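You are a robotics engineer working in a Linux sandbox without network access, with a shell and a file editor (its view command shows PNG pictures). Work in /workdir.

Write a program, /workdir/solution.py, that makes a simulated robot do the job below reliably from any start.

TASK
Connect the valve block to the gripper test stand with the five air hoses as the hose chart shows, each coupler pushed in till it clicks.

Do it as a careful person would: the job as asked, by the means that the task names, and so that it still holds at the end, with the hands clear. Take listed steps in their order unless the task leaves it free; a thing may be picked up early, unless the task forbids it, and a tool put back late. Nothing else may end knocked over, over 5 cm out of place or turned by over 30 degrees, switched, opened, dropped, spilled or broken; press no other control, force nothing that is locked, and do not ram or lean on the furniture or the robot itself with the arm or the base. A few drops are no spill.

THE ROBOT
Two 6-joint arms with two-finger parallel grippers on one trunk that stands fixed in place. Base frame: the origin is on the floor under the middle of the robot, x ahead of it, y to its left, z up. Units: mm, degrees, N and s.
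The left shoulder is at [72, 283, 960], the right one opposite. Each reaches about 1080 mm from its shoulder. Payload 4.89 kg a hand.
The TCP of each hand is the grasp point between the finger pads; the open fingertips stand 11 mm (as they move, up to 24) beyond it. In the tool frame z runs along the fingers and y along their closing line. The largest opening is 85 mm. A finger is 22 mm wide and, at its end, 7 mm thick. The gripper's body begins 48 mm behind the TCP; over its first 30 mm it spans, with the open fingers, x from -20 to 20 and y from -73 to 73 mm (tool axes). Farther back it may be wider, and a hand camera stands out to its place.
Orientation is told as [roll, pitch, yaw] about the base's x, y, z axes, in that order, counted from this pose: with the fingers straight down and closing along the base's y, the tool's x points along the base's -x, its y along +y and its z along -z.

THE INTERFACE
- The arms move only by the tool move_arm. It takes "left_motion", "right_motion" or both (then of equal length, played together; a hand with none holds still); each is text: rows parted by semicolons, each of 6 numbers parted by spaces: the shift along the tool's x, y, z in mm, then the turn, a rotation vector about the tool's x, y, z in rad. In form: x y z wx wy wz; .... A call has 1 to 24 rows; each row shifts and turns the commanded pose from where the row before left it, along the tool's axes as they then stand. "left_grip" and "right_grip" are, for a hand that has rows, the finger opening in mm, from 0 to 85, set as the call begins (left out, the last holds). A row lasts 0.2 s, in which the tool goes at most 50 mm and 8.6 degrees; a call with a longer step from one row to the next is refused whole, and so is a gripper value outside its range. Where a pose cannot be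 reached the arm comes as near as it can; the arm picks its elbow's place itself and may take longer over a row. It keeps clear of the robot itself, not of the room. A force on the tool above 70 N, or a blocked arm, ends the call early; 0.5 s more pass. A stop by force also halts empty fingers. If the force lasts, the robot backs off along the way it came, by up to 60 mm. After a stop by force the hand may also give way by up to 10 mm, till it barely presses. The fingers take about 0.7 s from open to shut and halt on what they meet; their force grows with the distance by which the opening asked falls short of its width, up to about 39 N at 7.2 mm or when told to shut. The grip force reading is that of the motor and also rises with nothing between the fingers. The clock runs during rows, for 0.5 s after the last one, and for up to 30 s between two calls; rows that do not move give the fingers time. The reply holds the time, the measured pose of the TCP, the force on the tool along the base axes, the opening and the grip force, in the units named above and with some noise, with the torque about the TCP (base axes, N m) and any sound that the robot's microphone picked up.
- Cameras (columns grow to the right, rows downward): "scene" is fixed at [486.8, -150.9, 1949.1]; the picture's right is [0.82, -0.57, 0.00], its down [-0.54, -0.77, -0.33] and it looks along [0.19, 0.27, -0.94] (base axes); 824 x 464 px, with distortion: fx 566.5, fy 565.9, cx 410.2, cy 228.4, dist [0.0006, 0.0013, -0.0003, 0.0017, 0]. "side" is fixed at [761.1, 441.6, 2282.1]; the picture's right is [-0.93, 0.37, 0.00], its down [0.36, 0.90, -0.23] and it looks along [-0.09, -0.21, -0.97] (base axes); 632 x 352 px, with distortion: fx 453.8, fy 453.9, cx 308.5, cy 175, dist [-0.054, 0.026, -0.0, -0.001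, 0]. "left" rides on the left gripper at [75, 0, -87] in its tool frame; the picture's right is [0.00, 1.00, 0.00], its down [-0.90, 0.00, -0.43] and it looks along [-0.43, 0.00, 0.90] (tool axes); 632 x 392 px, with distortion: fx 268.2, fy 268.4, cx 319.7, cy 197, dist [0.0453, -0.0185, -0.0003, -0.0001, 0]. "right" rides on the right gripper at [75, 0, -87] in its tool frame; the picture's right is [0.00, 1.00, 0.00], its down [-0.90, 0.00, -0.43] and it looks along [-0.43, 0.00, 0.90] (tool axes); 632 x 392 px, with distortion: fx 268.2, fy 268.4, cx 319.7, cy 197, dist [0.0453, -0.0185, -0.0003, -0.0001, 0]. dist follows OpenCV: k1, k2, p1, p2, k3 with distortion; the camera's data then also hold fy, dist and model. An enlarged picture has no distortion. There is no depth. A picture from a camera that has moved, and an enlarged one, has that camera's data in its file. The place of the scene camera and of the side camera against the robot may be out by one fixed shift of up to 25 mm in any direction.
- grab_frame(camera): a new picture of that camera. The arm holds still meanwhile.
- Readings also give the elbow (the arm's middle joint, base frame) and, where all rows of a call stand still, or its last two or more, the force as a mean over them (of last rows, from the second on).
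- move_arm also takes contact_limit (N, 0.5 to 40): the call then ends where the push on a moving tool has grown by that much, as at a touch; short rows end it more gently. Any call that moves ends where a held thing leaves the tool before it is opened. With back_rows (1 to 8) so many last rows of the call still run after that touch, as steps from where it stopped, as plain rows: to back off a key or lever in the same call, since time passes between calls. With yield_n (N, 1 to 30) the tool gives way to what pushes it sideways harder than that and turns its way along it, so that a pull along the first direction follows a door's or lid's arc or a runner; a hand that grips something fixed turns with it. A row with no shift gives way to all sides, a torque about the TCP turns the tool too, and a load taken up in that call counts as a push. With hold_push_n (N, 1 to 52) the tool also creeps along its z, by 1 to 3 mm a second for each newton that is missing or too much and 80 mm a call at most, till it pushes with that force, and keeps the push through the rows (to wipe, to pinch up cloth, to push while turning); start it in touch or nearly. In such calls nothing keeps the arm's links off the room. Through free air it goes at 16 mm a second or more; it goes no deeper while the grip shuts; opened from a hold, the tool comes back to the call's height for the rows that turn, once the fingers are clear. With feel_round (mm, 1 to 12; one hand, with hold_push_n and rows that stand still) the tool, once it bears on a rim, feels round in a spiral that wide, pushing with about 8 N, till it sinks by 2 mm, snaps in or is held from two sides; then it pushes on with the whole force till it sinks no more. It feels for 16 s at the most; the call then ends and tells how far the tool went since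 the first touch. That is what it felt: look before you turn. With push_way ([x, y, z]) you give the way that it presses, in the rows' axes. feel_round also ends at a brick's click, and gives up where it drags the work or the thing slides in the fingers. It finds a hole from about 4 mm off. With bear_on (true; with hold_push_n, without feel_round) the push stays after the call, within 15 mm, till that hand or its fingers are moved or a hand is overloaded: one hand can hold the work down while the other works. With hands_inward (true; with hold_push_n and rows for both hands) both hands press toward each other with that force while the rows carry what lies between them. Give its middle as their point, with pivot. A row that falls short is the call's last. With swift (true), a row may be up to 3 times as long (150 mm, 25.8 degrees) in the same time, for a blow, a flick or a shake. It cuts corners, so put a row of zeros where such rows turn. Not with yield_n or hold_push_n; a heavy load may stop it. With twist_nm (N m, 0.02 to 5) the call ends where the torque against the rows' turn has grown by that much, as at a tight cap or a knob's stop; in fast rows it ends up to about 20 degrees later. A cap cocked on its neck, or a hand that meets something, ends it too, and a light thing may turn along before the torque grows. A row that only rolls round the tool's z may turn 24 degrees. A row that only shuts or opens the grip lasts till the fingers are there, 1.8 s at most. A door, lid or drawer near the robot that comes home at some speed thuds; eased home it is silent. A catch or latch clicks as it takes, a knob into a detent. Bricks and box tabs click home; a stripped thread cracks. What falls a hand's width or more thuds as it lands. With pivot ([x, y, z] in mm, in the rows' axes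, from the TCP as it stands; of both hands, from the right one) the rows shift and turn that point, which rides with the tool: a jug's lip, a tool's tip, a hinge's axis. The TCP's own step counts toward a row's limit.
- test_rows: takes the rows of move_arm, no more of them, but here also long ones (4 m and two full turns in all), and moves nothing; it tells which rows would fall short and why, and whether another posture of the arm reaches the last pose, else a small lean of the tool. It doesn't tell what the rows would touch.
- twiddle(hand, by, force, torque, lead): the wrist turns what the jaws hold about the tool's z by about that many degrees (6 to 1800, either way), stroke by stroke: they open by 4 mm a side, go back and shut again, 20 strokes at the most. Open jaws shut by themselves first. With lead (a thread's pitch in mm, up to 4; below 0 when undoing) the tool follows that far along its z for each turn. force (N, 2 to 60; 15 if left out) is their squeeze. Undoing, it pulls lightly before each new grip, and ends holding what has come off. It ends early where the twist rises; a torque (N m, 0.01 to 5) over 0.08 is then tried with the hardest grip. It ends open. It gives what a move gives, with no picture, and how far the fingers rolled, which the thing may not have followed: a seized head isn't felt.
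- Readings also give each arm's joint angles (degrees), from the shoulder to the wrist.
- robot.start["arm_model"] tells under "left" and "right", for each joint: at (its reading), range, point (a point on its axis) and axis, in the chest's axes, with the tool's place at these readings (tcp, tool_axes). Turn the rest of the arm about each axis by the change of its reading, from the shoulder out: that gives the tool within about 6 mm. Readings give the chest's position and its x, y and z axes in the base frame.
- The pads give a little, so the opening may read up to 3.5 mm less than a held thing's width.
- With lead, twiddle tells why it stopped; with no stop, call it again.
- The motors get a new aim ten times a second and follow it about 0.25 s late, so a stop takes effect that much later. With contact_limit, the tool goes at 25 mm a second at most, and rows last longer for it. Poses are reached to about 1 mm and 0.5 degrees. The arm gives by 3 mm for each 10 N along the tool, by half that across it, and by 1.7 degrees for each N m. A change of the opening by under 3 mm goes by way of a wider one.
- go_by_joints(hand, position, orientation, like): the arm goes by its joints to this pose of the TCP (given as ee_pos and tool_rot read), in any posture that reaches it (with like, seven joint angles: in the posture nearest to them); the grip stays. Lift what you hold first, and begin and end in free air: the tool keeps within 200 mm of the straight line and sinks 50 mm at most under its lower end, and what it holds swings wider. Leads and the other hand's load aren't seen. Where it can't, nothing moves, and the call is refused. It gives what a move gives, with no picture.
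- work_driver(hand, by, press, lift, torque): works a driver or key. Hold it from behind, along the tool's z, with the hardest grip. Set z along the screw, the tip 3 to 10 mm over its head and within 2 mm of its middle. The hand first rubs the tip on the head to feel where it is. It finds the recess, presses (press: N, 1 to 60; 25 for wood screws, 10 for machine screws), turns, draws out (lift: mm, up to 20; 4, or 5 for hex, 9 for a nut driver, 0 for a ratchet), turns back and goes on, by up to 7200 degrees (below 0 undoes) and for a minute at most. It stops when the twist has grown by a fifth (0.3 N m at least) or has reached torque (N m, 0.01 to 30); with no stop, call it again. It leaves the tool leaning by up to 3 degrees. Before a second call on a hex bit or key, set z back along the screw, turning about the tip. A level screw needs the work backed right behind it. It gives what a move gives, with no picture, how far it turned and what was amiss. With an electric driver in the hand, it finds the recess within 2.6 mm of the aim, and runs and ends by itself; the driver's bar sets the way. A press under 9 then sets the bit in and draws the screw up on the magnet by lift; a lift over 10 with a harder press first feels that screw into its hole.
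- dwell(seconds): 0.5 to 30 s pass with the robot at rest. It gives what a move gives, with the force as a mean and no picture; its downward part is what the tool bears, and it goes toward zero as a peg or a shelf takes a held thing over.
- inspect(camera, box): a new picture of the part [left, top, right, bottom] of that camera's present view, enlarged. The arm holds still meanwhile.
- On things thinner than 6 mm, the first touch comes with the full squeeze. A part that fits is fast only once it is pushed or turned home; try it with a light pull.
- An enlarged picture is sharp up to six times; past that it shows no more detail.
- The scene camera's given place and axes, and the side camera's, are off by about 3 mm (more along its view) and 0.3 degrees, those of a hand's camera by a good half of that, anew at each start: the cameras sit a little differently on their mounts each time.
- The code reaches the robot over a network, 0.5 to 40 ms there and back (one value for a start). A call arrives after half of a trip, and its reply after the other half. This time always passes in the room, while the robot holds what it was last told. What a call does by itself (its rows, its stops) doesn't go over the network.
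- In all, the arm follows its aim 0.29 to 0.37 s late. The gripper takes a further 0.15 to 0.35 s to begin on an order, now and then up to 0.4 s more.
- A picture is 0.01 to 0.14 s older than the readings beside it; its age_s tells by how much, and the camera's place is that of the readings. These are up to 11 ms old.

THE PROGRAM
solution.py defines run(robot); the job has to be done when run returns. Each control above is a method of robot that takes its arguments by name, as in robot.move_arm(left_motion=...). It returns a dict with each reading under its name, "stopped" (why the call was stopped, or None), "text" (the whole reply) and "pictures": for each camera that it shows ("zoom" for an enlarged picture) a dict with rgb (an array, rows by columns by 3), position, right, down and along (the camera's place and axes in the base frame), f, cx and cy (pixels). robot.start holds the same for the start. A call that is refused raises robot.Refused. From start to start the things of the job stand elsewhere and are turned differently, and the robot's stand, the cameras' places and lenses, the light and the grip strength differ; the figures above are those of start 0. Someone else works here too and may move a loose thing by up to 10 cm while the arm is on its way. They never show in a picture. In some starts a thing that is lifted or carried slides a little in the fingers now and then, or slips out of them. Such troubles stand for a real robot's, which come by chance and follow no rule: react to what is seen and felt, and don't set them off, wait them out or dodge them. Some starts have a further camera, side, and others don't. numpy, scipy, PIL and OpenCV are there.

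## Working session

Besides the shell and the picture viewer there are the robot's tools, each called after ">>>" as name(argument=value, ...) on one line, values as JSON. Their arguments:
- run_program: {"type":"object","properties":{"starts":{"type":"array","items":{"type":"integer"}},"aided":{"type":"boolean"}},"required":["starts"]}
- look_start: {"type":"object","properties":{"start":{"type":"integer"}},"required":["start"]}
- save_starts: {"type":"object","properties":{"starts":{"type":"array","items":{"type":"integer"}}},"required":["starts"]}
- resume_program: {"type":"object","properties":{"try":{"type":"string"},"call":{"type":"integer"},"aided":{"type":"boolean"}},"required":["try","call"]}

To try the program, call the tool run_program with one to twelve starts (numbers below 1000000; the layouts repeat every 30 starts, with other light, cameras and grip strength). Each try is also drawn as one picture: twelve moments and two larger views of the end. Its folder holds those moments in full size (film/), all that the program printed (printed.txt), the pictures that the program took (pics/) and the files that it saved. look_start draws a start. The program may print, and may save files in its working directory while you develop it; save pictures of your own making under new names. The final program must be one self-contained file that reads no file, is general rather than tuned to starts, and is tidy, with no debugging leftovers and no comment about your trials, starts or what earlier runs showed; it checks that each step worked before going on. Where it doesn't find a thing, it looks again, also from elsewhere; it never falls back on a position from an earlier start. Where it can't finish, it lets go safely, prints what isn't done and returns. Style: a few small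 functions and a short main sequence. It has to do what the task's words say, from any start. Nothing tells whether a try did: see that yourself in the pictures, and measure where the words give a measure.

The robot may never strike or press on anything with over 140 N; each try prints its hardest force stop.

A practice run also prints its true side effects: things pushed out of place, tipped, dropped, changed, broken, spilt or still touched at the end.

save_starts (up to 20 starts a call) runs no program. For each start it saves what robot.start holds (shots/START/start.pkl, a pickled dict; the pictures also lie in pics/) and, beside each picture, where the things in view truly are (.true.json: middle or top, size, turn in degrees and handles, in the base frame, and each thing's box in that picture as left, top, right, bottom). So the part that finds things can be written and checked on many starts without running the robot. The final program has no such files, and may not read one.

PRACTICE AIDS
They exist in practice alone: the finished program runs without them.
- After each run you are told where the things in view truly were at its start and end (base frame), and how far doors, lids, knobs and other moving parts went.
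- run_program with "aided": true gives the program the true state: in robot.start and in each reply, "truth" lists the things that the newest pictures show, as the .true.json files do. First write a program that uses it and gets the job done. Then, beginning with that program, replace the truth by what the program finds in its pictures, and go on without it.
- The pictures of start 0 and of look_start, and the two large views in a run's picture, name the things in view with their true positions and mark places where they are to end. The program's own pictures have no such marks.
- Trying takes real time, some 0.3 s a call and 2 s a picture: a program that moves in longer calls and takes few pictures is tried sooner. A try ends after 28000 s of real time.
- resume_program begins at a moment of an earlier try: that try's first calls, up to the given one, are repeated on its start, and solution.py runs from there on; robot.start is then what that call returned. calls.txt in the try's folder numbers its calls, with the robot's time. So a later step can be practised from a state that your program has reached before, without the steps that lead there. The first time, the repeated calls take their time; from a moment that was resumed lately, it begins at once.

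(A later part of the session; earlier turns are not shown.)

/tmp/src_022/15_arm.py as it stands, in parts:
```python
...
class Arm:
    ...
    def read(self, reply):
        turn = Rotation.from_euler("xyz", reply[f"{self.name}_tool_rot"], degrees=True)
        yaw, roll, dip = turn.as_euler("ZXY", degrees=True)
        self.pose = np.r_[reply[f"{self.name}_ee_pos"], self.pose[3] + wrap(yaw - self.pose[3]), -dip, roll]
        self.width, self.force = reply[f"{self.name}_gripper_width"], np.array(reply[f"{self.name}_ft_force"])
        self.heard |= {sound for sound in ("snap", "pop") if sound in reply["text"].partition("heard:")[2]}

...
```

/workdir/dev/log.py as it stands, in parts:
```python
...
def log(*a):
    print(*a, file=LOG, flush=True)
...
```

View /workdir/v/x.png

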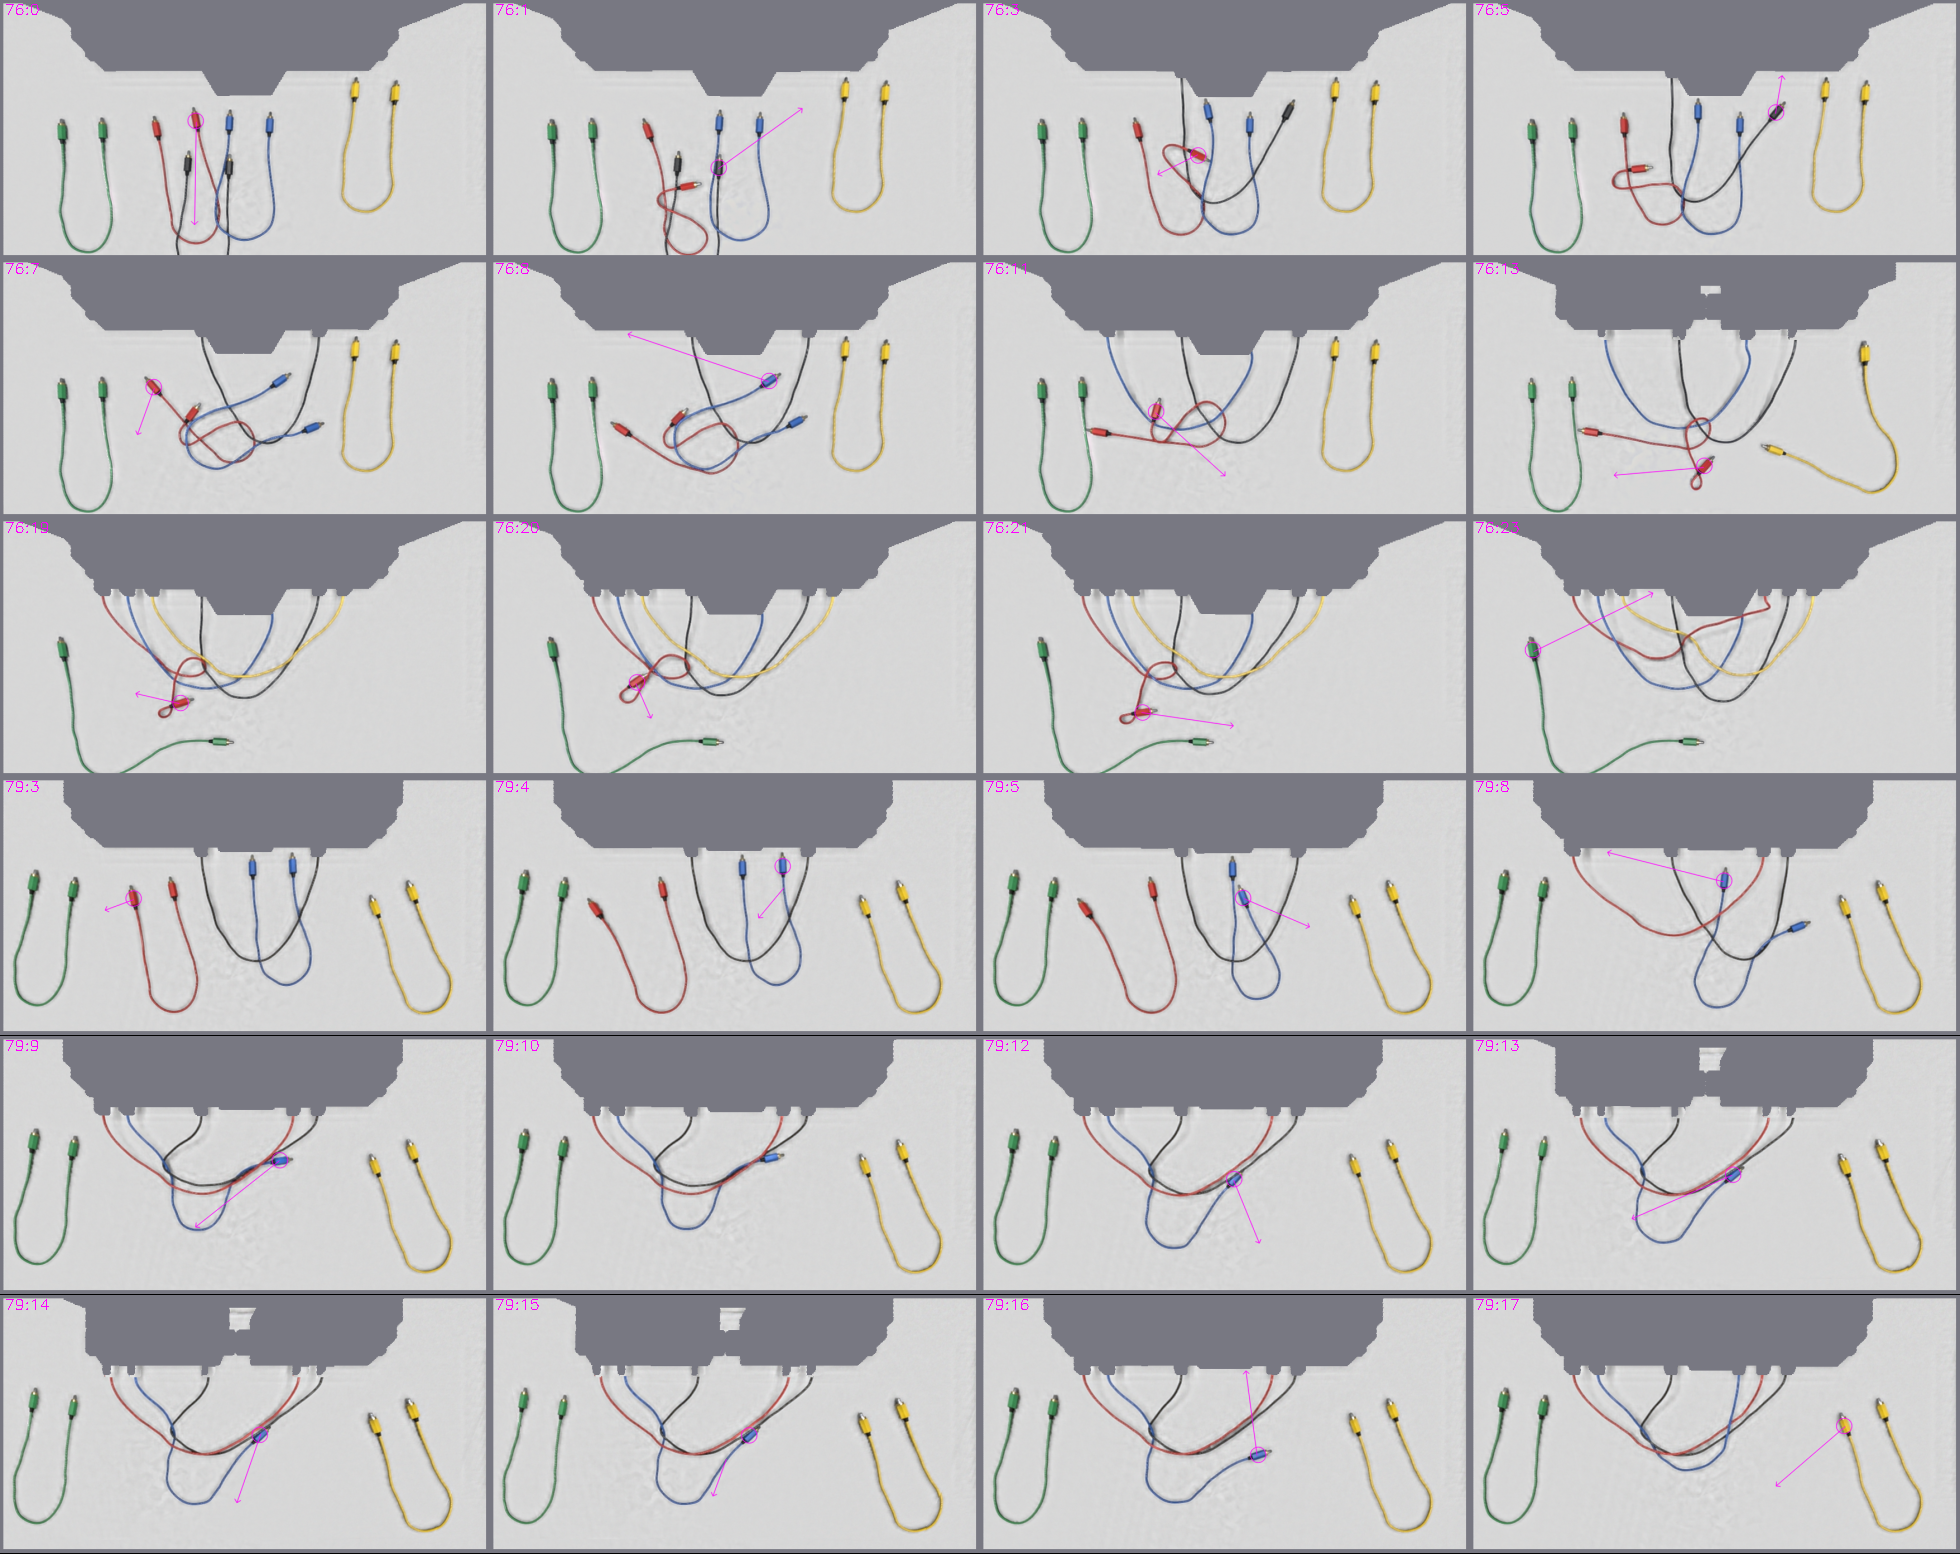

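>>> run_program(starts=[151,152,153,154,155,156,157,161,162,163,166,167])

```text
start 151: the program ran to its end; ended at 679 s after 318 calls; force stops 0; side effects: none; picture: runs/023_start151/film.png
truly, at the start (base frame, mm): green air hose middle [660.0, 475.0, 863.0]; green coupler middle [791.0, 498.0, 866.0], turned -96.0 degrees; green coupler middle [783.0, 426.0, 866.0], turned -96.0 degrees; red air hose middle [626.0, 230.0, 863.0]; red coupler middle [749.0, 282.0, 866.0], turned -83.0 degrees; red coupler middle [758.0, 210.0, 866.0], turned -83.0 degrees; black air hose middle [665.0, 110.0, 863.0]; black coupler middle [793.0, 144.0, 866.0], turned -91.0 degrees; black coupler middle [793.0, 72.0, 866.0], turned -91.0 degrees; blue air hose middle [620.0, -62.0, 863.0]; blue coupler middle [731.0, 12.0, 866.0], turned -72.0 degrees; blue coupler middle [753.0, -57.0, 866.0], turned -72.0 degrees; yellow air hose middle [658.0, -233.0, 863.0]; yellow coupler middle [745.0, -132.0, 866.0], turned -57.0 degrees; yellow coupler middle [785.0, -193.0, 866.0], turned -57.0 degrees; beige lamp supply middle [740.0, -430.0, 1015.0], turned -90.0 degrees
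truly, at the end (base frame, mm): green air hose middle [730.0, 66.0, 891.0]; green coupler middle [832.0, 220.0, 910.0], turned -89.0 degrees; green coupler middle [832.0, -90.0, 910.0], turned -90.0 degrees; red air hose middle [732.0, 185.0, 886.0]; red coupler middle [832.0, 340.0, 910.0], turned -90.0 degrees; red coupler middle [832.0, 30.0, 910.0], turned -90.0 degrees; black air hose middle [714.0, 95.0, 881.0]; black coupler middle [832.0, 180.0, 910.0], turned -89.0 degrees; black coupler middle [832.0, -10.0, 910.0], turned -90.0 degrees; blue air hose middle [716.0, 185.0, 884.0]; blue coupler middle [832.0, 300.0, 910.0], turned -90.0 degrees; blue coupler middle [832.0, 70.0, 910.0], turned -90.0 degrees; yellow air hose middle [730.0, 104.0, 891.0]; yellow coupler middle [832.0, 260.0, 910.0], turned -90.0 degrees; yellow coupler middle [832.0, -50.0, 910.0], turned -90.0 degrees
All five hoses are connected as the chart shows.

start 152: the program ran to its end; ended at 550 s after 263 calls; force stops 0; side effects: none; picture: runs/023_start152/film.png
truly, at the start (base frame, mm): green air hose middle [568.0, 445.0, 863.0]; green coupler middle [701.0, 455.0, 866.0], turned -102.0 degrees; green coupler middle [686.0, 384.0, 866.0], turned -102.0 degrees; red air hose middle [567.0, 256.0, 863.0]; red coupler middle [695.0, 287.0, 866.0], turned -89.0 degrees; red coupler middle [695.0, 221.0, 866.0], turned -93.0 degrees; black air hose middle [586.0, 153.0, 863.0]; black coupler middle [717.0, 177.0, 866.0], turned -88.0 degrees; black coupler middle [709.0, 108.0, 866.0], turned -97.0 degrees; blue air hose middle [539.0, -6.0, 863.0]; blue coupler middle [671.0, 8.0, 866.0], turned -100.0 degrees; blue coupler middle [658.0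, -63.0, 866.0], turned -100.0 degrees; yellow air hose middle [498.0, -210.0, 862.0]; yellow coupler middle [612.0, -141.0, 866.0], turned -74.0 degrees; yellow coupler middle [632.0, -210.0, 866.0], turned -74.0 degrees
truly, at the end (base frame, mm): green air hose middle [680.0, 66.0, 891.0]; green coupler middle [782.0, 220.0, 910.0], turned -90.0 degrees; green coupler middle [782.0, -90.0, 910.0], turned -90.0 degrees; red air hose middle [682.0, 184.0, 887.0]; red coupler middle [782.0, 340.0, 910.0], turned -90.0 degrees; red coupler middle [782.0, 30.0, 910.0], turned -90.0 degrees; black air hose middle [663.0, 88.0, 881.0]; black coupler middle [782.0, 180.0, 910.0], turned -90.0 degrees; black coupler middle [782.0, -10.0, 910.0], turned -90.0 degrees; blue air hose middle [666.0, 186.0, 885.0]; blue coupler middle [782.0, 300.0, 911.0], turned -90.0 degrees; blue coupler middle [782.0, 70.0, 910.0], turned -90.0 degrees; yellow air hose middle [680.0, 103.0, 890.0]; yellow coupler middle [782.0, 260.0, 910.0], turned -90.0 degrees; yellow coupler middle [782.0, -50.0, 910.0], turned -90.0 degrees
All five hoses are connected as the chart shows.

start 153: the program ran to its end; ended at 600 s after 286 calls; force stops 0; side effects: none; picture: runs/023_start153/film.png
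truly, at the start (base frame, mm): green air hose middle [572.0, 310.0, 863.0]; green coupler middle [668.0, 402.0, 866.0], turned -62.0 degrees; green coupler middle [702.0, 339.0, 866.0], turned -62.0 degrees; red air hose middle [658.0, 183.0, 863.0]; red coupler middle [763.0, 265.0, 866.0], turned -67.0 degrees; red coupler middle [790.0, 199.0, 866.0], turned -67.0 degrees; black air hose middle [628.0, 73.0, 863.0]; black coupler middle [755.0, 111.0, 866.0], turned -89.0 degrees; black coupler middle [757.0, 39.0, 866.0], turned -89.0 degrees; blue air hose middle [619.0, -129.0, 863.0]; blue coupler middle [735.0, -64.0, 866.0], turned -77.0 degrees; blue coupler middle [751.0, -134.0, 866.0], turned -77.0 degrees; yellow air hose middle [556.0, -289.0, 863.0]; yellow coupler middle [650.0, -195.0, 866.0], turned -60.0 degrees; yellow coupler middle [686.0, -257.0, 866.0], turned -60.0 degrees
truly, at the end (base frame, mm): green air hose middle [730.0, 15.0, 892.0]; green coupler middle [832.0, 170.0, 910.0], turned -89.0 degrees; green coupler middle [832.0, -140.0, 910.0], turned -90.0 degrees; red air hose middle [732.0, 134.0, 887.0]; red coupler middle [832.0, 290.0, 910.0], turned -90.0 degrees; red coupler middle [832.0, -20.0, 910.0], turned -90.0 degrees; black air hose middle [713.0, 44.0, 882.0]; black coupler middle [832.0, 130.0, 910.0], turned -90.0 degrees; black coupler middle [832.0, -60.0, 910.0], turned -90.0 degrees; blue air hose middle [716.0, 134.0, 885.0]; blue coupler middle [832.0, 250.0, 910.0], turned -90.0 degrees; blue coupler middle [832.0, 20.0, 910.0], turned -90.0 degrees; yellow air hose middle [730.0, 53.0, 891.0]; yellow coupler middle [832.0, 210.0, 910.0], turned -90.0 degrees; yellow coupler middle [832.0, -100.0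, 910.0], turned -90.0 degrees
All five hoses are connected as the chart shows.

start 154: the program ran to its end; ended at 657 s after 305 calls; force stops 0; side effects: none; picture: runs/023_start154/film.png
truly, at the start (base frame, mm): green air hose middle [630.0, 370.0, 863.0]; green coupler middle [742.0, 442.0, 866.0], turned -73.0 degrees; green coupler middle [764.0, 373.0, 866.0], turned -73.0 degrees; red air hose middle [658.0, 221.0, 863.0]; red coupler middle [790.0, 233.0, 866.0], turned -100.0 degrees; red coupler middle [778.0, 162.0, 866.0], turned -100.0 degrees; black air hose middle [680.0, 74.0, 863.0]; black coupler middle [813.0, 67.0, 866.0], turned -109.0 degrees; black coupler middle [790.0, -1.0, 866.0], turned -109.0 degrees; blue air hose middle [670.0, -98.0, 863.0]; blue coupler middle [798.0, -62.0, 866.0], turned -90.0 degrees; blue coupler middle [798.0, -134.0, 866.0], turned -90.0 degrees; yellow air hose middle [547.0, -262.0, 862.0]; yellow coupler middle [669.0, -210.0, 866.0], turned -82.0 degrees; yellow coupler middle [679.0, -281.0, 866.0], turned -82.0 degrees
truly, at the end (base frame, mm): green air hose middle [730.0, 16.0, 891.0]; green coupler middle [832.0, 170.0, 910.0], turned -90.0 degrees; green coupler middle [832.0, -140.0, 910.0], turned -90.0 degrees; red air hose middle [732.0, 135.0, 887.0]; red coupler middle [832.0, 290.0, 910.0], turned -90.0 degrees; red coupler middle [832.0, -20.0, 910.0], turned -90.0 degrees; black air hose middle [714.0, 44.0, 881.0]; black coupler middle [832.0, 130.0, 910.0], turned -90.0 degrees; black coupler middle [832.0, -60.0, 910.0], turned -90.0 degrees; blue air hose middle [716.0, 134.0, 884.0]; blue coupler middle [832.0, 250.0, 910.0], turned -90.0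 degrees; blue coupler middle [831.0, 20.0, 909.0], turned -90.0 degrees; yellow air hose middle [730.0, 54.0, 891.0]; yellow coupler middle [832.0, 210.0, 910.0], turned -90.0 degrees; yellow coupler middle [832.0, -100.0, 910.0], turned -90.0 degrees
All five hoses are connected as the chart shows.

start 155: the program ran to its end; ended at 606 s after 300 calls; force stops 0; side effects: none; picture: runs/023_start155/film.png
truly, at the start (base frame, mm): green air hose middle [707.0, 370.0, 863.0]; green coupler middle [819.0, 442.0, 866.0], turned -73.0 degrees; green coupler middle [840.0, 373.0, 866.0], turned -73.0 degrees; red air hose middle [658.0, 201.0, 863.0]; red coupler middle [790.0, 220.0, 866.0], turned -97.0 degrees; red coupler middle [780.0, 148.0, 866.0], turned -97.0 degrees; black air hose middle [650.0, 16.0, 863.0]; black coupler middle [762.0, 88.0, 866.0], turned -73.0 degrees; black coupler middle [783.0, 20.0, 866.0], turned -73.0 degrees; blue air hose middle [621.0, -103.0, 863.0]; blue coupler middle [754.0, -72.0, 866.0], turned -92.0 degrees; blue coupler middle [744.0, -144.0, 866.0], turned -89.0 degrees; yellow air hose middle [545.0, -191.0, 862.0]; yellow coupler middle [677.0, -160.0, 866.0], turned -91.0 degrees; yellow coupler middle [669.0, -224.0, 866.0], turned -90.0 degrees
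truly, at the end (base frame, mm): green air hose middle [730.0, 15.0, 891.0]; green coupler middle [832.0, 170.0, 910.0], turned -89.0 degrees; green coupler middle [832.0, -140.0, 910.0], turned -90.0 degrees; red air hose middle [731.0, 134.0, 888.0]; red coupler middle [832.0, 290.0, 910.0], turned -90.0 degrees; red coupler middle [832.0, -20.0, 910.0], turned -90.0 degrees; black air hose middle [714.0, 45.0, 882.0]; black coupler middle [832.0, 130.0, 910.0], turned -90.0 degrees; black coupler middle [832.0, -60.0, 910.0], turned -90.0 degrees; blue air hose middle [716.0, 135.0, 886.0]; blue coupler middle [832.0, 250.0, 911.0], turned -90.0 degrees; blue coupler middle [832.0, 20.0, 910.0], turned -90.0 degrees; yellow air hose middle [730.0, 53.0, 891.0]; yellow coupler middle [832.0, 210.0, 910.0], turned -90.0 degrees; yellow coupler middle [832.0, -100.0, 910.0], turned -90.0 degrees
All five hoses are connected as the chart shows.

start 156: the program ran to its end; ended at 676 s after 310 calls; force stops 0; side effects: none; picture: runs/023_start156/film.png
truly, at the start (base frame, mm): green air hose middle [547.0, 497.0, 863.0]; green coupler middle [672.0, 452.0, 866.0], turned -125.0 degrees; green coupler middle [631.0, 393.0, 866.0], turned -125.0 degrees; red air hose middle [573.0, 263.0, 863.0]; red coupler middle [697.0, 309.0, 866.0], turned -89.0 degrees; red coupler middle [704.0, 237.0, 866.0], turned -85.0 degrees; black air hose middle [477.0, 266.0, 862.0]; black coupler middle [604.0, 257.0, 866.0], turned -112.0 degrees; black coupler middle [590.0, 191.0, 866.0], turned -105.0 degrees; blue air hose middle [551.0, 51.0, 863.0]; blue coupler middle [683.0, 35.0, 866.0], turned -113.0 degrees; blue coupler middle [655.0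, -31.0, 866.0], turned -113.0 degrees; yellow air hose middle [675.0, -218.0, 863.0]; yellow coupler middle [795.0, -161.0, 866.0], turned -80.0 degrees; yellow coupler middle [807.0, -232.0, 866.0], turned -80.0 degrees
truly, at the end (base frame, mm): green air hose middle [680.0, 66.0, 890.0]; green coupler middle [782.0, 220.0, 910.0], turned -90.0 degrees; green coupler middle [782.0, -90.0, 910.0], turned -90.0 degrees; red air hose middle [682.0, 183.0, 886.0]; red coupler middle [782.0, 340.0, 910.0], turned -90.0 degrees; red coupler middle [782.0, 30.0, 910.0], turned -90.0 degrees; black air hose middle [687.0, 135.0, 885.0]; black coupler middle [782.0, 180.0, 910.0], turned -90.0 degrees; black coupler middle [782.0, -10.0, 910.0], turned -91.0 degrees; blue air hose middle [671.0, 174.0, 882.0]; blue coupler middle [781.0, 299.0, 911.0], turned -89.0 degrees; blue coupler middle [782.0, 70.0, 910.0], turned -90.0 degrees; yellow air hose middle [680.0, 104.0, 889.0]; yellow coupler middle [782.0, 260.0, 910.0], turned -90.0 degrees; yellow coupler middle [782.0, -50.0, 910.0], turned -90.0 degrees
All five hoses are connected as the chart shows.

start 157: the program ran to its end; ended at 674 s after 318 calls; force stops 0; side effects: none; picture: runs/023_start157/film.png
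truly, at the start (base frame, mm): green air hose middle [574.0, 414.0, 863.0]; green coupler middle [687.0, 485.0, 866.0], turned -73.0 degrees; green coupler middle [708.0, 416.0, 866.0], turned -73.0 degrees; red air hose middle [630.0, 188.0, 864.0]; red coupler middle [749.0, 247.0, 866.0], turned -83.0 degrees; red coupler middle [763.0, 178.0, 866.0], turned -79.0 degrees; black air hose middle [670.0, 179.0, 863.0]; black coupler middle [804.0, 212.0, 866.0], turned -93.0 degrees; black coupler middle [790.0, 139.0, 866.0], turned -84.0 degrees; blue air hose middle [515.0, 68.0, 860.0]; blue coupler middle [646.0, 86.0, 866.0], turned -98.0 degrees; blue coupler middle [636.0, 15.0, 866.0], turned -98.0 degrees; yellow air hose middle [552.0, -122.0, 863.0]; yellow coupler middle [660.0, -45.0, 866.0], turned -70.0 degrees; yellow coupler middle [685.0, -112.0, 866.0], turned -70.0 degrees
truly, at the end (base frame, mm): green air hose middle [730.0, 116.0, 891.0]; green coupler middle [832.0, 270.0, 910.0], turned -90.0 degrees; green coupler middle [832.0, -40.0, 910.0], turned -90.0 degrees; red air hose middle [732.0, 235.0, 887.0]; red coupler middle [832.0, 390.0, 910.0], turned -89.0 degrees; red coupler middle [831.0, 80.0, 911.0], turned -91.0 degrees; black air hose middle [713.0, 137.0, 881.0]; black coupler middle [832.0, 230.0, 910.0], turned -90.0 degrees; black coupler middle [832.0, 40.0, 910.0], turned -90.0 degrees; blue air hose middle [716.0, 233.0, 885.0]; blue coupler middle [832.0, 350.0, 910.0], turned -90.0 degrees; blue coupler middle [832.0, 120.0, 910.0], turned -90.0 degrees; yellow air hose middle [731.0, 155.0, 889.0]; yellow coupler middle [832.0, 310.0, 910.0], turned -90.0 degrees; yellow coupler middle [832.0, 0.0, 910.0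], turned -90.0 degrees
All five hoses are connected as the chart shows.

start 161: the program ran to its end; ended at 1188 s after 526 calls; force stops 0; side effects: none; picture: runs/023_start161/film.png
truly, at the start (base frame, mm): green air hose middle [617.0, 485.0, 863.0]; green coupler middle [745.0, 519.0, 866.0], turned -91.0 degrees; green coupler middle [744.0, 447.0, 866.0], turned -91.0 degrees; red air hose middle [664.0, 281.0, 863.0]; red coupler middle [777.0, 352.0, 866.0], turned -73.0 degrees; red coupler middle [797.0, 283.0, 866.0], turned -73.0 degrees; black air hose middle [626.0, 133.0, 863.0]; black coupler middle [747.0, 188.0, 866.0], turned -81.0 degrees; black coupler middle [758.0, 116.0, 866.0], turned -81.0 degrees; blue air hose middle [676.0, -29.0, 863.0]; blue coupler middle [765.0, 70.0, 866.0], turned -58.0 degrees; blue coupler middle [804.0, 9.0, 866.0], turned -58.0 degrees; yellow air hose middle [524.0, -82.0, 861.0]; yellow coupler middle [657.0, -65.0, 866.0], turned -98.0 degrees; yellow coupler middle [645.0, -136.0, 866.0], turned -98.0 degrees
truly, at the end (base frame, mm): green air hose middle [730.0, 116.0, 892.0]; green coupler middle [832.0, 270.0, 910.0], turned -90.0 degrees; green coupler middle [832.0, -40.0, 910.0], turned -90.0 degrees; red air hose middle [731.0, 233.0, 890.0]; red coupler middle [832.0, 390.0, 910.0], turned -90.0 degrees; red coupler middle [832.0, 80.0, 910.0], turned -90.0 degrees; black air hose middle [712.0, 130.0, 881.0]; black coupler middle [832.0, 230.0, 910.0], turned -90.0 degrees; black coupler middle [830.0, 40.0, 910.0], turned -91.0 degrees; blue air hose middle [717.0, 232.0, 883.0]; blue coupler middle [832.0, 350.0, 910.0], turned -90.0 degrees; blue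 coupler middle [832.0, 120.0, 910.0], turned -90.0 degrees; yellow air hose middle [731.0, 155.0, 888.0]; yellow coupler middle [832.0, 310.0, 910.0], turned -89.0 degrees; yellow coupler middle [832.0, 0.0, 910.0], turned -90.0 degrees
All five hoses are connected as the chart shows.

start 162: the program ran to its end; ended at 600 s after 277 calls; force stops 0; side effects: none; picture: runs/023_start162/film.png
truly, at the start (base frame, mm): green air hose middle [696.0, 348.0, 863.0]; green coupler middle [825.0, 379.0, 866.0], turned -92.0 degrees; green coupler middle [822.0, 307.0, 866.0], turned -92.0 degrees; red air hose middle [636.0, 213.0, 865.0]; red coupler middle [755.0, 276.0, 866.0], turned -77.0 degrees; red coupler middle [767.0, 205.0, 866.0], turned -80.0 degrees; black air hose middle [646.0, 159.0, 863.0]; black coupler middle [775.0, 128.0, 866.0], turned -118.0 degrees; black coupler middle [740.0, 65.0, 866.0], turned -119.0 degrees; blue air hose middle [637.0, -102.0, 863.0]; blue coupler middle [760.0, -35.0, 866.0], turned -71.0 degrees; blue coupler middle [761.0, -108.0, 866.0], turned -78.0 degrees; yellow air hose middle [683.0, -209.0, 863.0]; yellow coupler middle [816.0, -193.0, 866.0], turned -98.0 degrees; yellow coupler middle [804.0, -266.0, 866.0], turned -101.0 degrees
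truly, at the end (base frame, mm): green air hose middle [730.0, 15.0, 891.0]; green coupler middle [832.0, 170.0, 910.0], turned -90.0 degrees; green coupler middle [832.0, -140.0, 910.0], turned -90.0 degrees; red air hose middle [732.0, 135.0, 887.0]; red coupler middle [832.0, 290.0, 910.0], turned -90.0 degrees; red coupler middle [832.0, -20.0, 910.0], turned -90.0 degrees; black air hose middle [713.0, 37.0, 882.0]; black coupler middle [832.0, 130.0, 910.0], turned -90.0 degrees; black coupler middle [832.0, -60.0, 910.0], turned -90.0 degrees; blue air hose middle [716.0, 133.0, 885.0]; blue coupler middle [832.0, 250.0, 910.0], turned -90.0 degrees; blue coupler middle [832.0, 20.0, 910.0], turned -90.0 degrees; yellow air hose middle [730.0, 53.0, 891.0]; yellow coupler middle [832.0, 210.0, 910.0], turned -90.0 degrees; yellow coupler middle [832.0, -100.0, 910.0], turned -90.0 degrees
All five hoses are connected as the chart shows.

start 163: the program ran to its end; ended at 646 s after 310 calls; force stops 0; side effects: none; picture: runs/023_start163/film.png
truly, at the start (base frame, mm): green air hose middle [755.0, 510.0, 863.0]; green coupler middle [888.0, 502.0, 866.0], turned -109.0 degrees; green coupler middle [864.0, 434.0, 866.0], turned -109.0 degrees; red air hose middle [621.0, 290.0, 863.0]; red coupler middle [754.0, 282.0, 866.0], turned -109.0 degrees; red coupler middle [731.0, 214.0, 866.0], turned -109.0 degrees; black air hose middle [651.0, 183.0, 863.0]; black coupler middle [792.0, 152.0, 866.0], turned -109.0 degrees; black coupler middle [739.0, 98.0, 866.0], turned -119.0 degrees; blue air hose middle [647.0, 59.0, 863.0]; blue coupler middle [777.0, 28.0, 866.0], turned -110.0 degrees; blue coupler middle [740.0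, -32.0, 866.0], turned -122.0 degrees; yellow air hose middle [679.0, -106.0, 863.0]; yellow coupler middle [812.0, -115.0, 866.0], turned -110.0 degrees; yellow coupler middle [788.0, -183.0, 866.0], turned -110.0 degrees
truly, at the end (base frame, mm): green air hose middle [731.0, 66.0, 890.0]; green coupler middle [832.0, 220.0, 910.0], turned -90.0 degrees; green coupler middle [832.0, -90.0, 910.0], turned -90.0 degrees; red air hose middle [732.0, 187.0, 886.0]; red coupler middle [832.0, 340.0, 910.0], turned -90.0 degrees; red coupler middle [832.0, 30.0, 910.0], turned -90.0 degrees; black air hose middle [719.0, 108.0, 881.0]; black coupler middle [832.0, 180.0, 910.0], turned -90.0 degrees; black coupler middle [832.0, -10.0, 910.0], turned -90.0 degrees; blue air hose middle [725.0, 161.0, 887.0]; blue coupler middle [831.0, 300.0, 911.0], turned -89.0 degrees; blue coupler middle [832.0, 70.0, 910.0], turned -90.0 degrees; yellow air hose middle [731.0, 111.0, 887.0]; yellow coupler middle [832.0, 260.0, 910.0], turned -90.0 degrees; yellow coupler middle [831.0, -50.0, 909.0], turned -88.0 degrees
All five hoses are connected as the chart shows.

start 166: the program ran to its end; ended at 777 s after 359 calls; force stops 0; side effects: none; picture: runs/023_start166/film.png
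truly, at the start (base frame, mm): green air hose middle [463.0, 230.0, 860.0]; green coupler middle [573.0, 304.0, 866.0], turned -71.0 degrees; green coupler middle [596.0, 236.0, 866.0], turned -74.0 degrees; red air hose middle [590.0, 173.0, 863.0]; red coupler middle [712.0, 225.0, 866.0], turned -82.0 degrees; red coupler middle [722.0, 154.0, 866.0], turned -82.0 degrees; black air hose middle [557.0, 44.0, 863.0]; black coupler middle [671.0, 113.0, 866.0], turned -74.0 degrees; black coupler middle [690.0, 43.0, 866.0], turned -74.0 degrees; blue air hose middle [521.0, -73.0, 863.0]; blue coupler middle [636.0, -32.0, 866.0], turned -90.0 degrees; blue coupler middle [661.0, -100.0, 866.0], turned -92.0 degrees; yellow air hose middle [623.0, -295.0, 863.0]; yellow coupler middle [747.0, -247.0, 866.0], turned -85.0 degrees; yellow coupler middle [754.0, -319.0, 866.0], turned -85.0 degrees
truly, at the end (base frame, mm): green air hose middle [682.0, 25.0, 890.0]; green coupler middle [782.0, 170.0, 910.0], turned -90.0 degrees; green coupler middle [782.0, -140.0, 910.0], turned -90.0 degrees; red air hose middle [684.0, 134.0, 882.0]; red coupler middle [782.0, 290.0, 910.0], turned -90.0 degrees; red coupler middle [782.0, -20.0, 910.0], turned -89.0 degrees; black air hose middle [677.0, 44.0, 884.0]; black coupler middle [781.0, 129.0, 909.0], turned -88.0 degrees; black coupler middle [782.0, -60.0, 910.0], turned -90.0 degrees; blue air hose middle [670.0, 119.0, 884.0]; blue coupler middle [782.0, 250.0, 910.0], turned -90.0 degrees; blue coupler middle [782.0, 20.0, 910.0], turned -90.0 degrees; yellow air hose middle [680.0, 51.0, 892.0]; yellow coupler middle [782.0, 210.0, 910.0], turned -90.0 degrees; yellow coupler middle [782.0, -100.0,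 910.0], turned -90.0 degrees; beige lamp supply middle [690.0, -480.0, 1015.0], turned -90.0 degrees
All five hoses are connected as the chart shows.

start 167: the program ran to its end; ended at 639 s after 316 calls; force stops 0; side effects: none; picture: runs/023_start167/film.png
truly, at the start (base frame, mm): green air hose middle [576.0, 294.0, 863.0]; green coupler middle [655.0, 401.0, 866.0], turned -52.0 degrees; green coupler middle [699.0, 344.0, 866.0], turned -52.0 degrees; red air hose middle [515.0, 147.0, 863.0]; red coupler middle [610.0, 240.0, 866.0], turned -61.0 degrees; red coupler middle [644.0, 177.0, 866.0], turned -61.0 degrees; black air hose middle [599.0, 2.0, 863.0]; black coupler middle [686.0, 102.0, 866.0], turned -58.0 degrees; black coupler middle [725.0, 42.0, 866.0], turned -58.0 degrees; blue air hose middle [539.0, -56.0, 864.0]; blue coupler middle [669.0, -30.0, 866.0], turned -91.0 degrees; blue coupler middle [665.0, -102.0, 866.0], turned -96.0 degrees; yellow air hose middle [521.0, -229.0, 863.0]; yellow coupler middle [624.0, -146.0, 866.0], turned -67.0 degrees; yellow coupler middle [653.0, -212.0, 866.0], turned -67.0 degrees; beige lamp supply middle [640.0, -480.0, 1015.0], turned -90.0 degrees
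truly, at the end (base frame, mm): green air hose middle [630.0, 16.0, 891.0]; green coupler middle [732.0, 170.0, 910.0], turned -90.0 degrees; green coupler middle [732.0, -140.0, 910.0], turned -90.0 degrees; red air hose middle [632.0, 135.0, 887.0]; red coupler middle [732.0, 290.0, 910.0], turned -90.0 degrees; red coupler middle [732.0, -20.0, 910.0], turned -90.0 degrees; black air hose middle [613.0, 37.0, 881.0]; black coupler middle [732.0, 130.0, 910.0], turned -90.0 degrees; black coupler middle [732.0, -60.0, 910.0], turned -90.0 degrees; blue air hose middle [616.0, 134.0, 884.0]; blue coupler middle [732.0, 250.0, 910.0], turned -90.0 degrees; blue coupler middle [732.0, 20.0, 910.0], turned -90.0 degrees; yellow air hose middle [630.0, 52.0, 891.0]; yellow coupler middle [732.0, 210.0, 910.0], turned -90.0 degrees; yellow coupler middle [732.0, -100.0, 910.0], turned -90.0 degrees; beige lamp supply middle [640.0, -480.0, 1015.0], turned -90.0 degrees
All five hoses are connected as the chart shows.
```

```bash
cd /workdir; python3 dev/sm.py 023 | cut -c1-400; grep -v "^  \[" runs/023_start161/log.txt | grep -v ENDS | cut -c1-170 | head -120
```

```text
023_start151  B0s K0P1P R0P1P B0r0P1P Y0s'1h1P0r0P G1s0P1P | {} | seated 10 0.81 OK
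023_start152  B0s K0P1P R0P1P B0Po1P Y0s1P0P G1s0P1P | {} | seated 10 0.75 OK
023_start153  B0s K0P1P R0P1P B0s1P0P Y0s1P0P G1s0P1P | {} | seated 10 0.77 OK
023_start154  B0s'!0r' K0P1P R0P1P B1P'o0P Y0s1P0P G1s0P1P | {'the fingers met something': 1} | seated 10 0.79 OK
023_start155  R1s B0s K0P1P R0P1P B1P0P Y0s1P0P G1s0P1P | {} | seated 10 0.77 OK
023_start156  K1P0P B0s0r R0P1P B0Po1P Y0s1h1h1P0P G1s0P1P | {} | seated 10 0.79 OK
023_start157  R0s B0s K0P1P R0P1P Y0s1P0P B1h'1P0P G1s0P1P | {} | seated 10 0.79 OK
023_start161  B0s Y0r B1s K1s0P1P R0h0s B0h'0h0r!1sc R1h Y0s1P0P R1s B0s1r!1h1P0P R0h0P1r1P G1s0P1P | {'the fingers met something': 2} | seated 10 0.8 OK
023_start162  B0s K0P1P G1s R0P1P B1P0P Y0s1h1P0P G0P1P | {} | seated 10 0.74 OK
023_start163  B1s K0P1P B0s R0P1P Y0s'1Po0P B1r!1h'1P0Po G1s0P1P | {'it does not lie as expected': 1} | seated 10 0.75 OK
023_start166  R1s B0s K0P1P R0P1h1r1h1P B0r0P1P Y0s1h1P0P G1s0P1P | {} | seated 10 0.77 OK
023_start167  B0s K0P1P!1r!1h'1P R0r0P1P B1P0P Y0s1P0P G1s0P1P | {'it does not lie as expected': 2} | seated 10 0.78 OK
   signs [0 1 2 3 4] 
 [[ 0.12  0.37  0.05 -0.09 -0.04]
 [ 0.21  0.88  0.53 -0.08  0.03]
 [ 0.47  0.5   0.92  0.11  0.5 ]
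 [ 0.35 -0.05  0.19  0.87  0.17]
 [ 0.23  0.12  0.55 -0.04  0.87]]
   signs [0 1 2 3 4] 
 [[ 0.87  0.02  0.2  -0.13 -0.06]
 [-0.05  0.93  0.13  0.24  0.11]
 [ 0.12  0.14  0.96 -0.08 -0.  ]
 [-0.13  0.25 -0.07  0.86 -0.06]
 [-0.02  0.13  0.06 -0.06  0.81]]
   signs [0 1 2 3 4] 
 [[ 0.77  0.34  0.36  0.42 -0.01]
 [ 0.33  0.93  0.48 -0.11  0.05]
 [ 0.53  0.49  0.88  0.19  0.45]
 [ 0.47  0.13  0.36  0.72  0.32]
 [ 0.28  0.17  0.59  0.11  0.84]]
   signs [1 0 3 4 2] 
 [[-0.04  0.61  0.21  0.16  0.09]
 [ 0.65 -0.02  0.17 -0.16 -0.01]
 [-0.08  0.19 -0.21  0.69  0.06]
 [-0.01  0.22  0.14 -0.    0.71]
 [ 0.08  0.07  0.7  -0.05 -0.12]]
SETUP [Block(middle=array([844.4, 310.4, 910.4]), yaw=np.float64(0.05195363555688771)), Block(middle=array([844.4,  40.4, 910.5]), yaw=np.float64(0.07624894079181095))] [
MOVE 0 ('blue', 0) left [761.6  67.8 866.5] 32 behind 2.0 0 0 0 raised 0 to (array([689. , 380.5, 866.5]), 107, 64.0) black red blue yellow green 
   closer [761.8  67.3 866.5] 32 was [761.6  67.8 866.5] 32 room 13.0 was 13.0 gap 15.7
   down [ 0.1  0.7 -0.4  0.   0.1  0.1]
MOVE 1 ('yellow', 0) left [664.  124.3 866.5] 32 behind 2.0 0 0 0 raised 3.6 to (array([613.8,  50.4, 866.5]), 100, 64.0) black red blue yellow green 
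   closer [664.3 125.3 866.5] 31 was [664.  124.3 866.5] 32 room 7.0 was 7.0 gap 59.9
   down [ 0.9 -0.  -0.4 -0.2  0.1 -0.1]
MOVE 2 ('blue', 1) left [810.6  13.  866.5] -37 behind 2.0 20 0 0 raised 0 to (array([733.5,  -5.6, 866.5]), -93, 64.0) black red blue yellow green 
   closer [810.2  12.8 866.5] -37 was [810.6  13.  866.5] -37 room 13.0 was 13.0 gap 6.7
   down [-0.9 -0.6 -0.4  0.1 -0.2  0. ]
MOVE 3 ('black', 1) left [761.4 154.4 866.5] 7 behind 2.0 0 9 0 raised 0 to (array([761.5,  98.1, 866.5]), -19, 64.0) black red blue yellow green 
   closer [761.4 154.3 866.5] 7 was [761.4 154.4 866.5] 7 room 12.0 was 12.0 gap 4.2
   down [-0.8  0.2 -0.9 -0.2 -0.  -0.2]
MOVE 4 ('black', 0) left [743.4 188.4 866.5] 1 behind 2.0 6 0 0 raised 0 to None black red blue yellow green 
   closer [743.4 188.3 866.5] 1 was [743.4 188.4 866.5] 1 room 13.0 was 13.0 gap 50.4
   down [ 0.1 -1.7 -0.4 -0.1  0.1  0. ]
   before [-4.1  0.3  0.5]
   pushed [10.4 -0.3 -0.2] {'snap'}
MOVE 5 ('black', 1) left [763.4  96.5 866.5] -2 behind 2.0 6 0 0 raised 0 to None black blue red yellow green 
   closer [763.4  96.6 866.5] -3 was [763.4  96.5 866.5] -2 room 13.0 was 13.0 gap 42.9
   down [-1.8 -0.5 -0.5  0.1 -0.2  0.2]
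   before [-3.5  0.2 -0.4]
   pushed [10.9 -0.5 -0. ] {'snap'}
MOVE 6 ('red', 0) left [699.  328.7 866.5] 10 behind 80.0 0 0 0 raised 0 to (array([604. , 328.7, 866.5]), 7, 8) blue red yellow green 
   closer [698.8 329.7 866.5] 10 was [699.  328.7 866.5] 10 room 8.5 was 7.5 gap 29.2
   down [-0.   0.6 -0.1 -0.2  0.4 -0.3]
MOVE 7 ('red', 0) left [690.6 346.  866.5] 13 behind 2.0 0 9 0 raised 0 to (array([761.7, 381.5, 866.5]), 28, 64.0) red blue yellow green 
   closer [691.6 347.7 866.5] 13 was [690.6 346.  866.5] 13 room 11.5 was 10.5 gap 5.6
   down [-0.3 -0.9 -0.6  0.   0.1  0.1]
MOVE 8 ('blue', 0) right [610.  211.2 866.5] 65 behind 220.0 0 0 0 raised 0 to (array([518. , 134.1, 866.5]), 50, 8) blue red yellow green 
   closer [610.  211.2 866.5] 62 was [610.  211.2 866.5] 65 room 6.0 was 12.0 gap 26.2
   down [ 0.   0.1 -0.3  0.3  0.1  0.1]
MOVE 9 ('blue', 0) left [610.2 209.9 866.5] 29 behind 100.0 0 0 0 raised 0 to (array([525.2,  62.6, 866.5]), 54, 8) blue red yellow green 
   closer [610.2 209.9 866.5] 29 was [610.2 209.9 866.5] 29 room 16.0 was 2.0 gap 84.2
   down [ 0.3 -0.8 -0.3  0.3 -0.1 -0.1]
MOVE 10 ('blue', 0) left [565.5 155.5 866.5] 65 behind 2.0 0 0 0 raised 3.6 to (array([763. , 320.4, 866.5]), 79, 64.0) blue yellow red green 
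   closer [566.1 156.6 866.5] 65 was [565.5 155.5 866.5] 65 room 8.0 was 8.0 gap 19.2
   down [ 0.1 -0.2  7.4  0.2 -0.1 -0.2]
TROUBLE the fingers met something
MOVE 11 ('blue', 1) left [716.6  92.5 866.5] 27 behind 2.0 0 0 0 raised 0 to (array([597.8,  54.3, 866.5]), -73, 64.0) blue yellow red green 
   closer [716.   92.1 866.5] 28 was [716.6  92.5 866.5] 27 room 16.0 was 18.5 gap 54.3
   down [-0.7 -0.9 -0.5 -0.1 -0.2  0.3]
   clings [ 4.   0.1 -1.8]
MOVE 12 ('red', 1) left [547.4  83.2 866.5] -130 behind 90.0 0 0 180 raised 0 to (array([617.4,  83.2, 866.5]), -157, 8) red blue yellow green 
   closer [546.6  83.8 866.5] -130 was [547.4  83.2 866.5] -130 room 16.0 was 16.0 gap 45.3
   down [ 0.   0.5 -0.2 -0.1 -0.2  0.2]
MOVE 13 ('yellow', 0) left [635.8 -16.9 866.5] 35 behind 2.0 0 0 0 raised 0 to (array([688.2, 260.4, 866.5]), 84, 64.0) yellow red blue green 
   closer [636.3 -16.7 866.5] 35 was [635.8 -16.9 866.5] 35 room 13.0 was 13.0 gap 46.7
   down [ 0.6 -0.2 -0.4  0.2 -0.  -0.1]
MOVE 14 ('yellow', 1) left [ 658.2 -132.8  866.5] -67 behind 2.0 6 0 0 raised 0 to None yellow red blue green 
   closer [ 657.1 -133.1  866.5] -66 was [ 658.2 -132.8  866.5] -67 room 13.0 was 13.0 gap 74.5
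   down [-0.9  0.1 -0.4 -0.   0.  -0.2]
   before [-3.6  0.3  0.5]
   pushed [11.8 -0.5 -2.3] {'snap'}
MOVE 15 ('yellow', 0) left [691.7 256.4 866.5] 75 behind 2.0 6 0 0 raised 0 to None yellow red blue green 
   closer [692.2 256.5 866.5] 76 was [691.7 256.4 866.5] 75 room 13.0 was 13.0 gap 40.1
   down [ 0.4 -1.  -0.4  0.1 -0.1 -0.1]
   before [-3.5 -0.  -0.2]
   pushed [11.1 -0.3 -0. ] {'snap'}
MOVE 16 ('red', 1) left [656.3 189.8 866.5] 56 behind 2.0 0 0 0 raised 0 to (array([568.9,  99.3, 866.5]), -105, 64.0) red blue green 
   closer [657.1 190.  866.5] 55 was [656.3 189.8 866.5] 56 room 2.0 was 2.5 gap 19.2
   down [ 0.2  0.6 -0.5 -0.3  0.2 -0.4]
MOVE 17 ('blue', 0) left [569.4 200.9 866.5] 43 behind 2.0 14 9 -180 raised 0 to (array([627.5, 305.6, 866.5]), 64, 64.0) blue red green 
   closer [568.4 201.7 866.5] 45 was [569.4 200.9 866.5] 43 room 11.0 was 11.5 gap 5.4
   down [-0.4  1.1 -0.8  0.  -0.1  0.1]
MOVE 18 ('blue', 1) left [656.5  63.1 866.5] 20 behind 2.0 0 0 0 raised 3.6 to (array([584.1, 249.3, 866.5]), -110, 64.0) blue red green 
   closer [656.7  63.  866.5] 21 was [656.5  63.1 866.5] 20 room 7.0 was 8.0 gap 41.1
   down [-0.5  1.2  7.8 -0.3  0.2  0. ]
TROUBLE the fingers met something
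MOVE 19 ('blue', 1) left [624.9  69.9 866.5] -10 behind 40.0 0 0 0 raised 0 to (array([571.3,  24.9, 866.5]), 21, 8) blue red green 
   closer [624.7  68.9 866.5] -10 was [624.9  69.9 866.5] -10 room 5.5 was 7.0 gap 18.3
   down [ 0.9  0.9 -0.3  0.1 -0.3 -0.1]
MOVE 20 ('blue', 1) left [609.6   3.  866.5] -33 behind 2.0 6 0 0 raised 0 to None blue red green 
   closer [608.8   2.1 866.5] -33 was [609.6   3.  866.5] -33 room 13.0 was 13.0 gap 54.2
   down [ 0.4  0.4 -0.5  0.  -0.2  0.1]
   before [-4.2 -0.2 -0. ]
   pushed [11.2 -0.5 -0.1] {'snap'}
MOVE 21 ('blue', 0) left [626.5 291.5 866.5] 64 behind 2.0 6 0 0 raised 0 to None blue red green 
   closer [626.2 290.9 866.5] 64 was [626.5 291.5 866.5] 64 room 13.0 was 13.0 gap 73.3
   down [-0.9 -0.6 -0.2 -0.2  0.  -0.4]
   before [-3.7  0.2 -0.5]
   pushed [10.3 -0.5 -0.2] {'snap'}
MOVE 22 ('red', 0) left [546.1 147.8 866.5] 49 behind 70.0 0 0 0 raised 0 to (array([533.9,  78.8, 866.5]), 56, 8) red green 
   closer [545.3 148.4 866.5] 49 was [546.1 147.8 866.5] 49 room 1.0 was 2.5 gap 28.9
   down [-0.2  0.6 -0.2 -0.2  0.1 -0.2]
MOVE 23 ('red', 0) left [602.4 181.9 866.5] 14 behind 2.0 6 0 0 raised 0 to None red green 
   closer [601.4 182.1 866.5] 14 was [602.4 181.9 866.5] 14 room 13.0 was 13.0 gap 36.2
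   down [-0.3  0.5 -0.5  0.   0.2  0. ]
   before [-3.6 -0.3  0. ]
   pushed [10.6 -0.5 -0.3] {'snap'}
MOVE 24 ('red', 1) left [626.3 117.2 866.5] -116 behind 2.0 0 0 0 raised 3.6 to (array([583.6, 189.4, 866.5]), -95, 64.0) red green 
   closer [626.7 118.8 866.5] -118 was [626.3 117.2 866.5] -116 room 7.0 was 7.0 gap 123.0
   down [ 0.6 -1.  -0.1  0.1 -0.2  0.1]
MOVE 25 ('red', 1) left [585.8 190.8 866.5] -120 behind 2.0 6 0 0 raised 0 to None red green 
   closer [584.8 191.5 866.5] -121 was [585.8 190.8 866.5] -120 room 13.0 was 13.0 gap 116.8
   down [ 0.2  0.1 -0.5  0.  -0.5  0.1]
```

```bash
cd /workdir; python3 dev/replay.py 4 490 023_start161:0,1,2,3,6,8,9,10,11,12,16,18; cat > dev/st_signs.py <<'EOF'
import glob,re,numpy as np,itertools
P=np.array(list(itertools.permutations(range(5))))
rows=[]
for f in sorted(glob.glob('runs/0[12]*_start*/log.txt')):
    L=open(f).read()
    for k,m in enumerate(re.finditer(r'signs (\[.*?\]) \n \[\[(.*?)\]\]',L,re.S)):
        M=np.array(re.findall(r'-?\d+\.?\d*',m[2]),float).reshape(5,5); s=np.sort(M[np.arange(5),P].sum(1))
        t=P[M[np.arange(5),P].sum(1).argmax()]
        rows.append((s[-1]-s[-2],f[5:-8],k,m[1],M[np.arange(5),t]))
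print(len(rows),set((r[2],r[3]) for r in rows))
for r in sorted(rows,key=lambda r:r[0])[:10]: print(round(r[0],2),*r[1:])
for r in sorted(rows,key=lambda r:r[4].min())[:10]: print(round(r[0],2),*r[1:])
EOF
python3 dev/st_signs.py
```

```text
['61:0', '61:1', '61:2', '61:3', '61:6', '61:8', '61:9', '61:10', '61:11', '61:12', '61:16', '61:18']
332 {(0, '[0 1 2 3 4]'), (1, '[0 1 2 3 4]'), (2, '[0 1 2 3 4]'), (3, '[1 0 3 4 2]')}
0.27 021_start128 0 [0 1 2 3 4] [0.07 0.85 0.9  0.83 0.73]
0.32 020_start69 0 [0 1 2 3 4] [0.08 0.85 0.92 0.88 0.89]
0.32 022_start158 0 [0 1 2 3 4] [0.08 0.87 0.9  0.84 0.82]
0.33 019_start38 0 [0 1 2 3 4] [0.06 0.9  0.92 0.87 0.86]
0.33 022_start159 0 [0 1 2 3 4] [0.07 0.86 0.89 0.87 0.84]
0.34 021_start129 0 [0 1 2 3 4] [0.09 0.85 0.9  0.87 0.88]
0.36 017_start25 0 [0 1 2 3 4] [0.   0.86 0.91 0.87 0.82]
0.37 021_start135 0 [0 1 2 3 4] [0.05 0.87 0.91 0.87 0.86]
0.38 018_start25 0 [0 1 2 3 4] [0.04 0.82 0.91 0.85 0.83]
0.38 019_start45 0 [0 1 2 3 4] [0.06 0.86 0.9  0.88 0.84]
0.36 017_start25 0 [0 1 2 3 4] [0.   0.86 0.91 0.87 0.82]
0.39 017_start32 0 [0 1 2 3 4] [0.04 0.82 0.89 0.86 0.82]
0.38 018_start25 0 [0 1 2 3 4] [0.04 0.82 0.91 0.85 0.83]
0.37 021_start135 0 [0 1 2 3 4] [0.05 0.87 0.91 0.87 0.86]
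0.43 021_start145 0 [0 1 2 3 4] [0.05 0.87 0.91 0.87 0.84]
0.33 019_start38 0 [0 1 2 3 4] [0.06 0.9  0.92 0.87 0.86]
0.38 019_start45 0 [0 1 2 3 4] [0.06 0.86 0.9  0.88 0.84]
0.39 017_start24 0 [0 1 2 3 4] [0.07 0.86 0.9  0.87 0.88]
0.4 017_start31 0 [0 1 2 3 4] [0.07 0.86 0.88 0.86 0.88]
0.42 018_start26 0 [0 1 2 3 4] [0.07 0.87 0.87 0.86 0.86]
```

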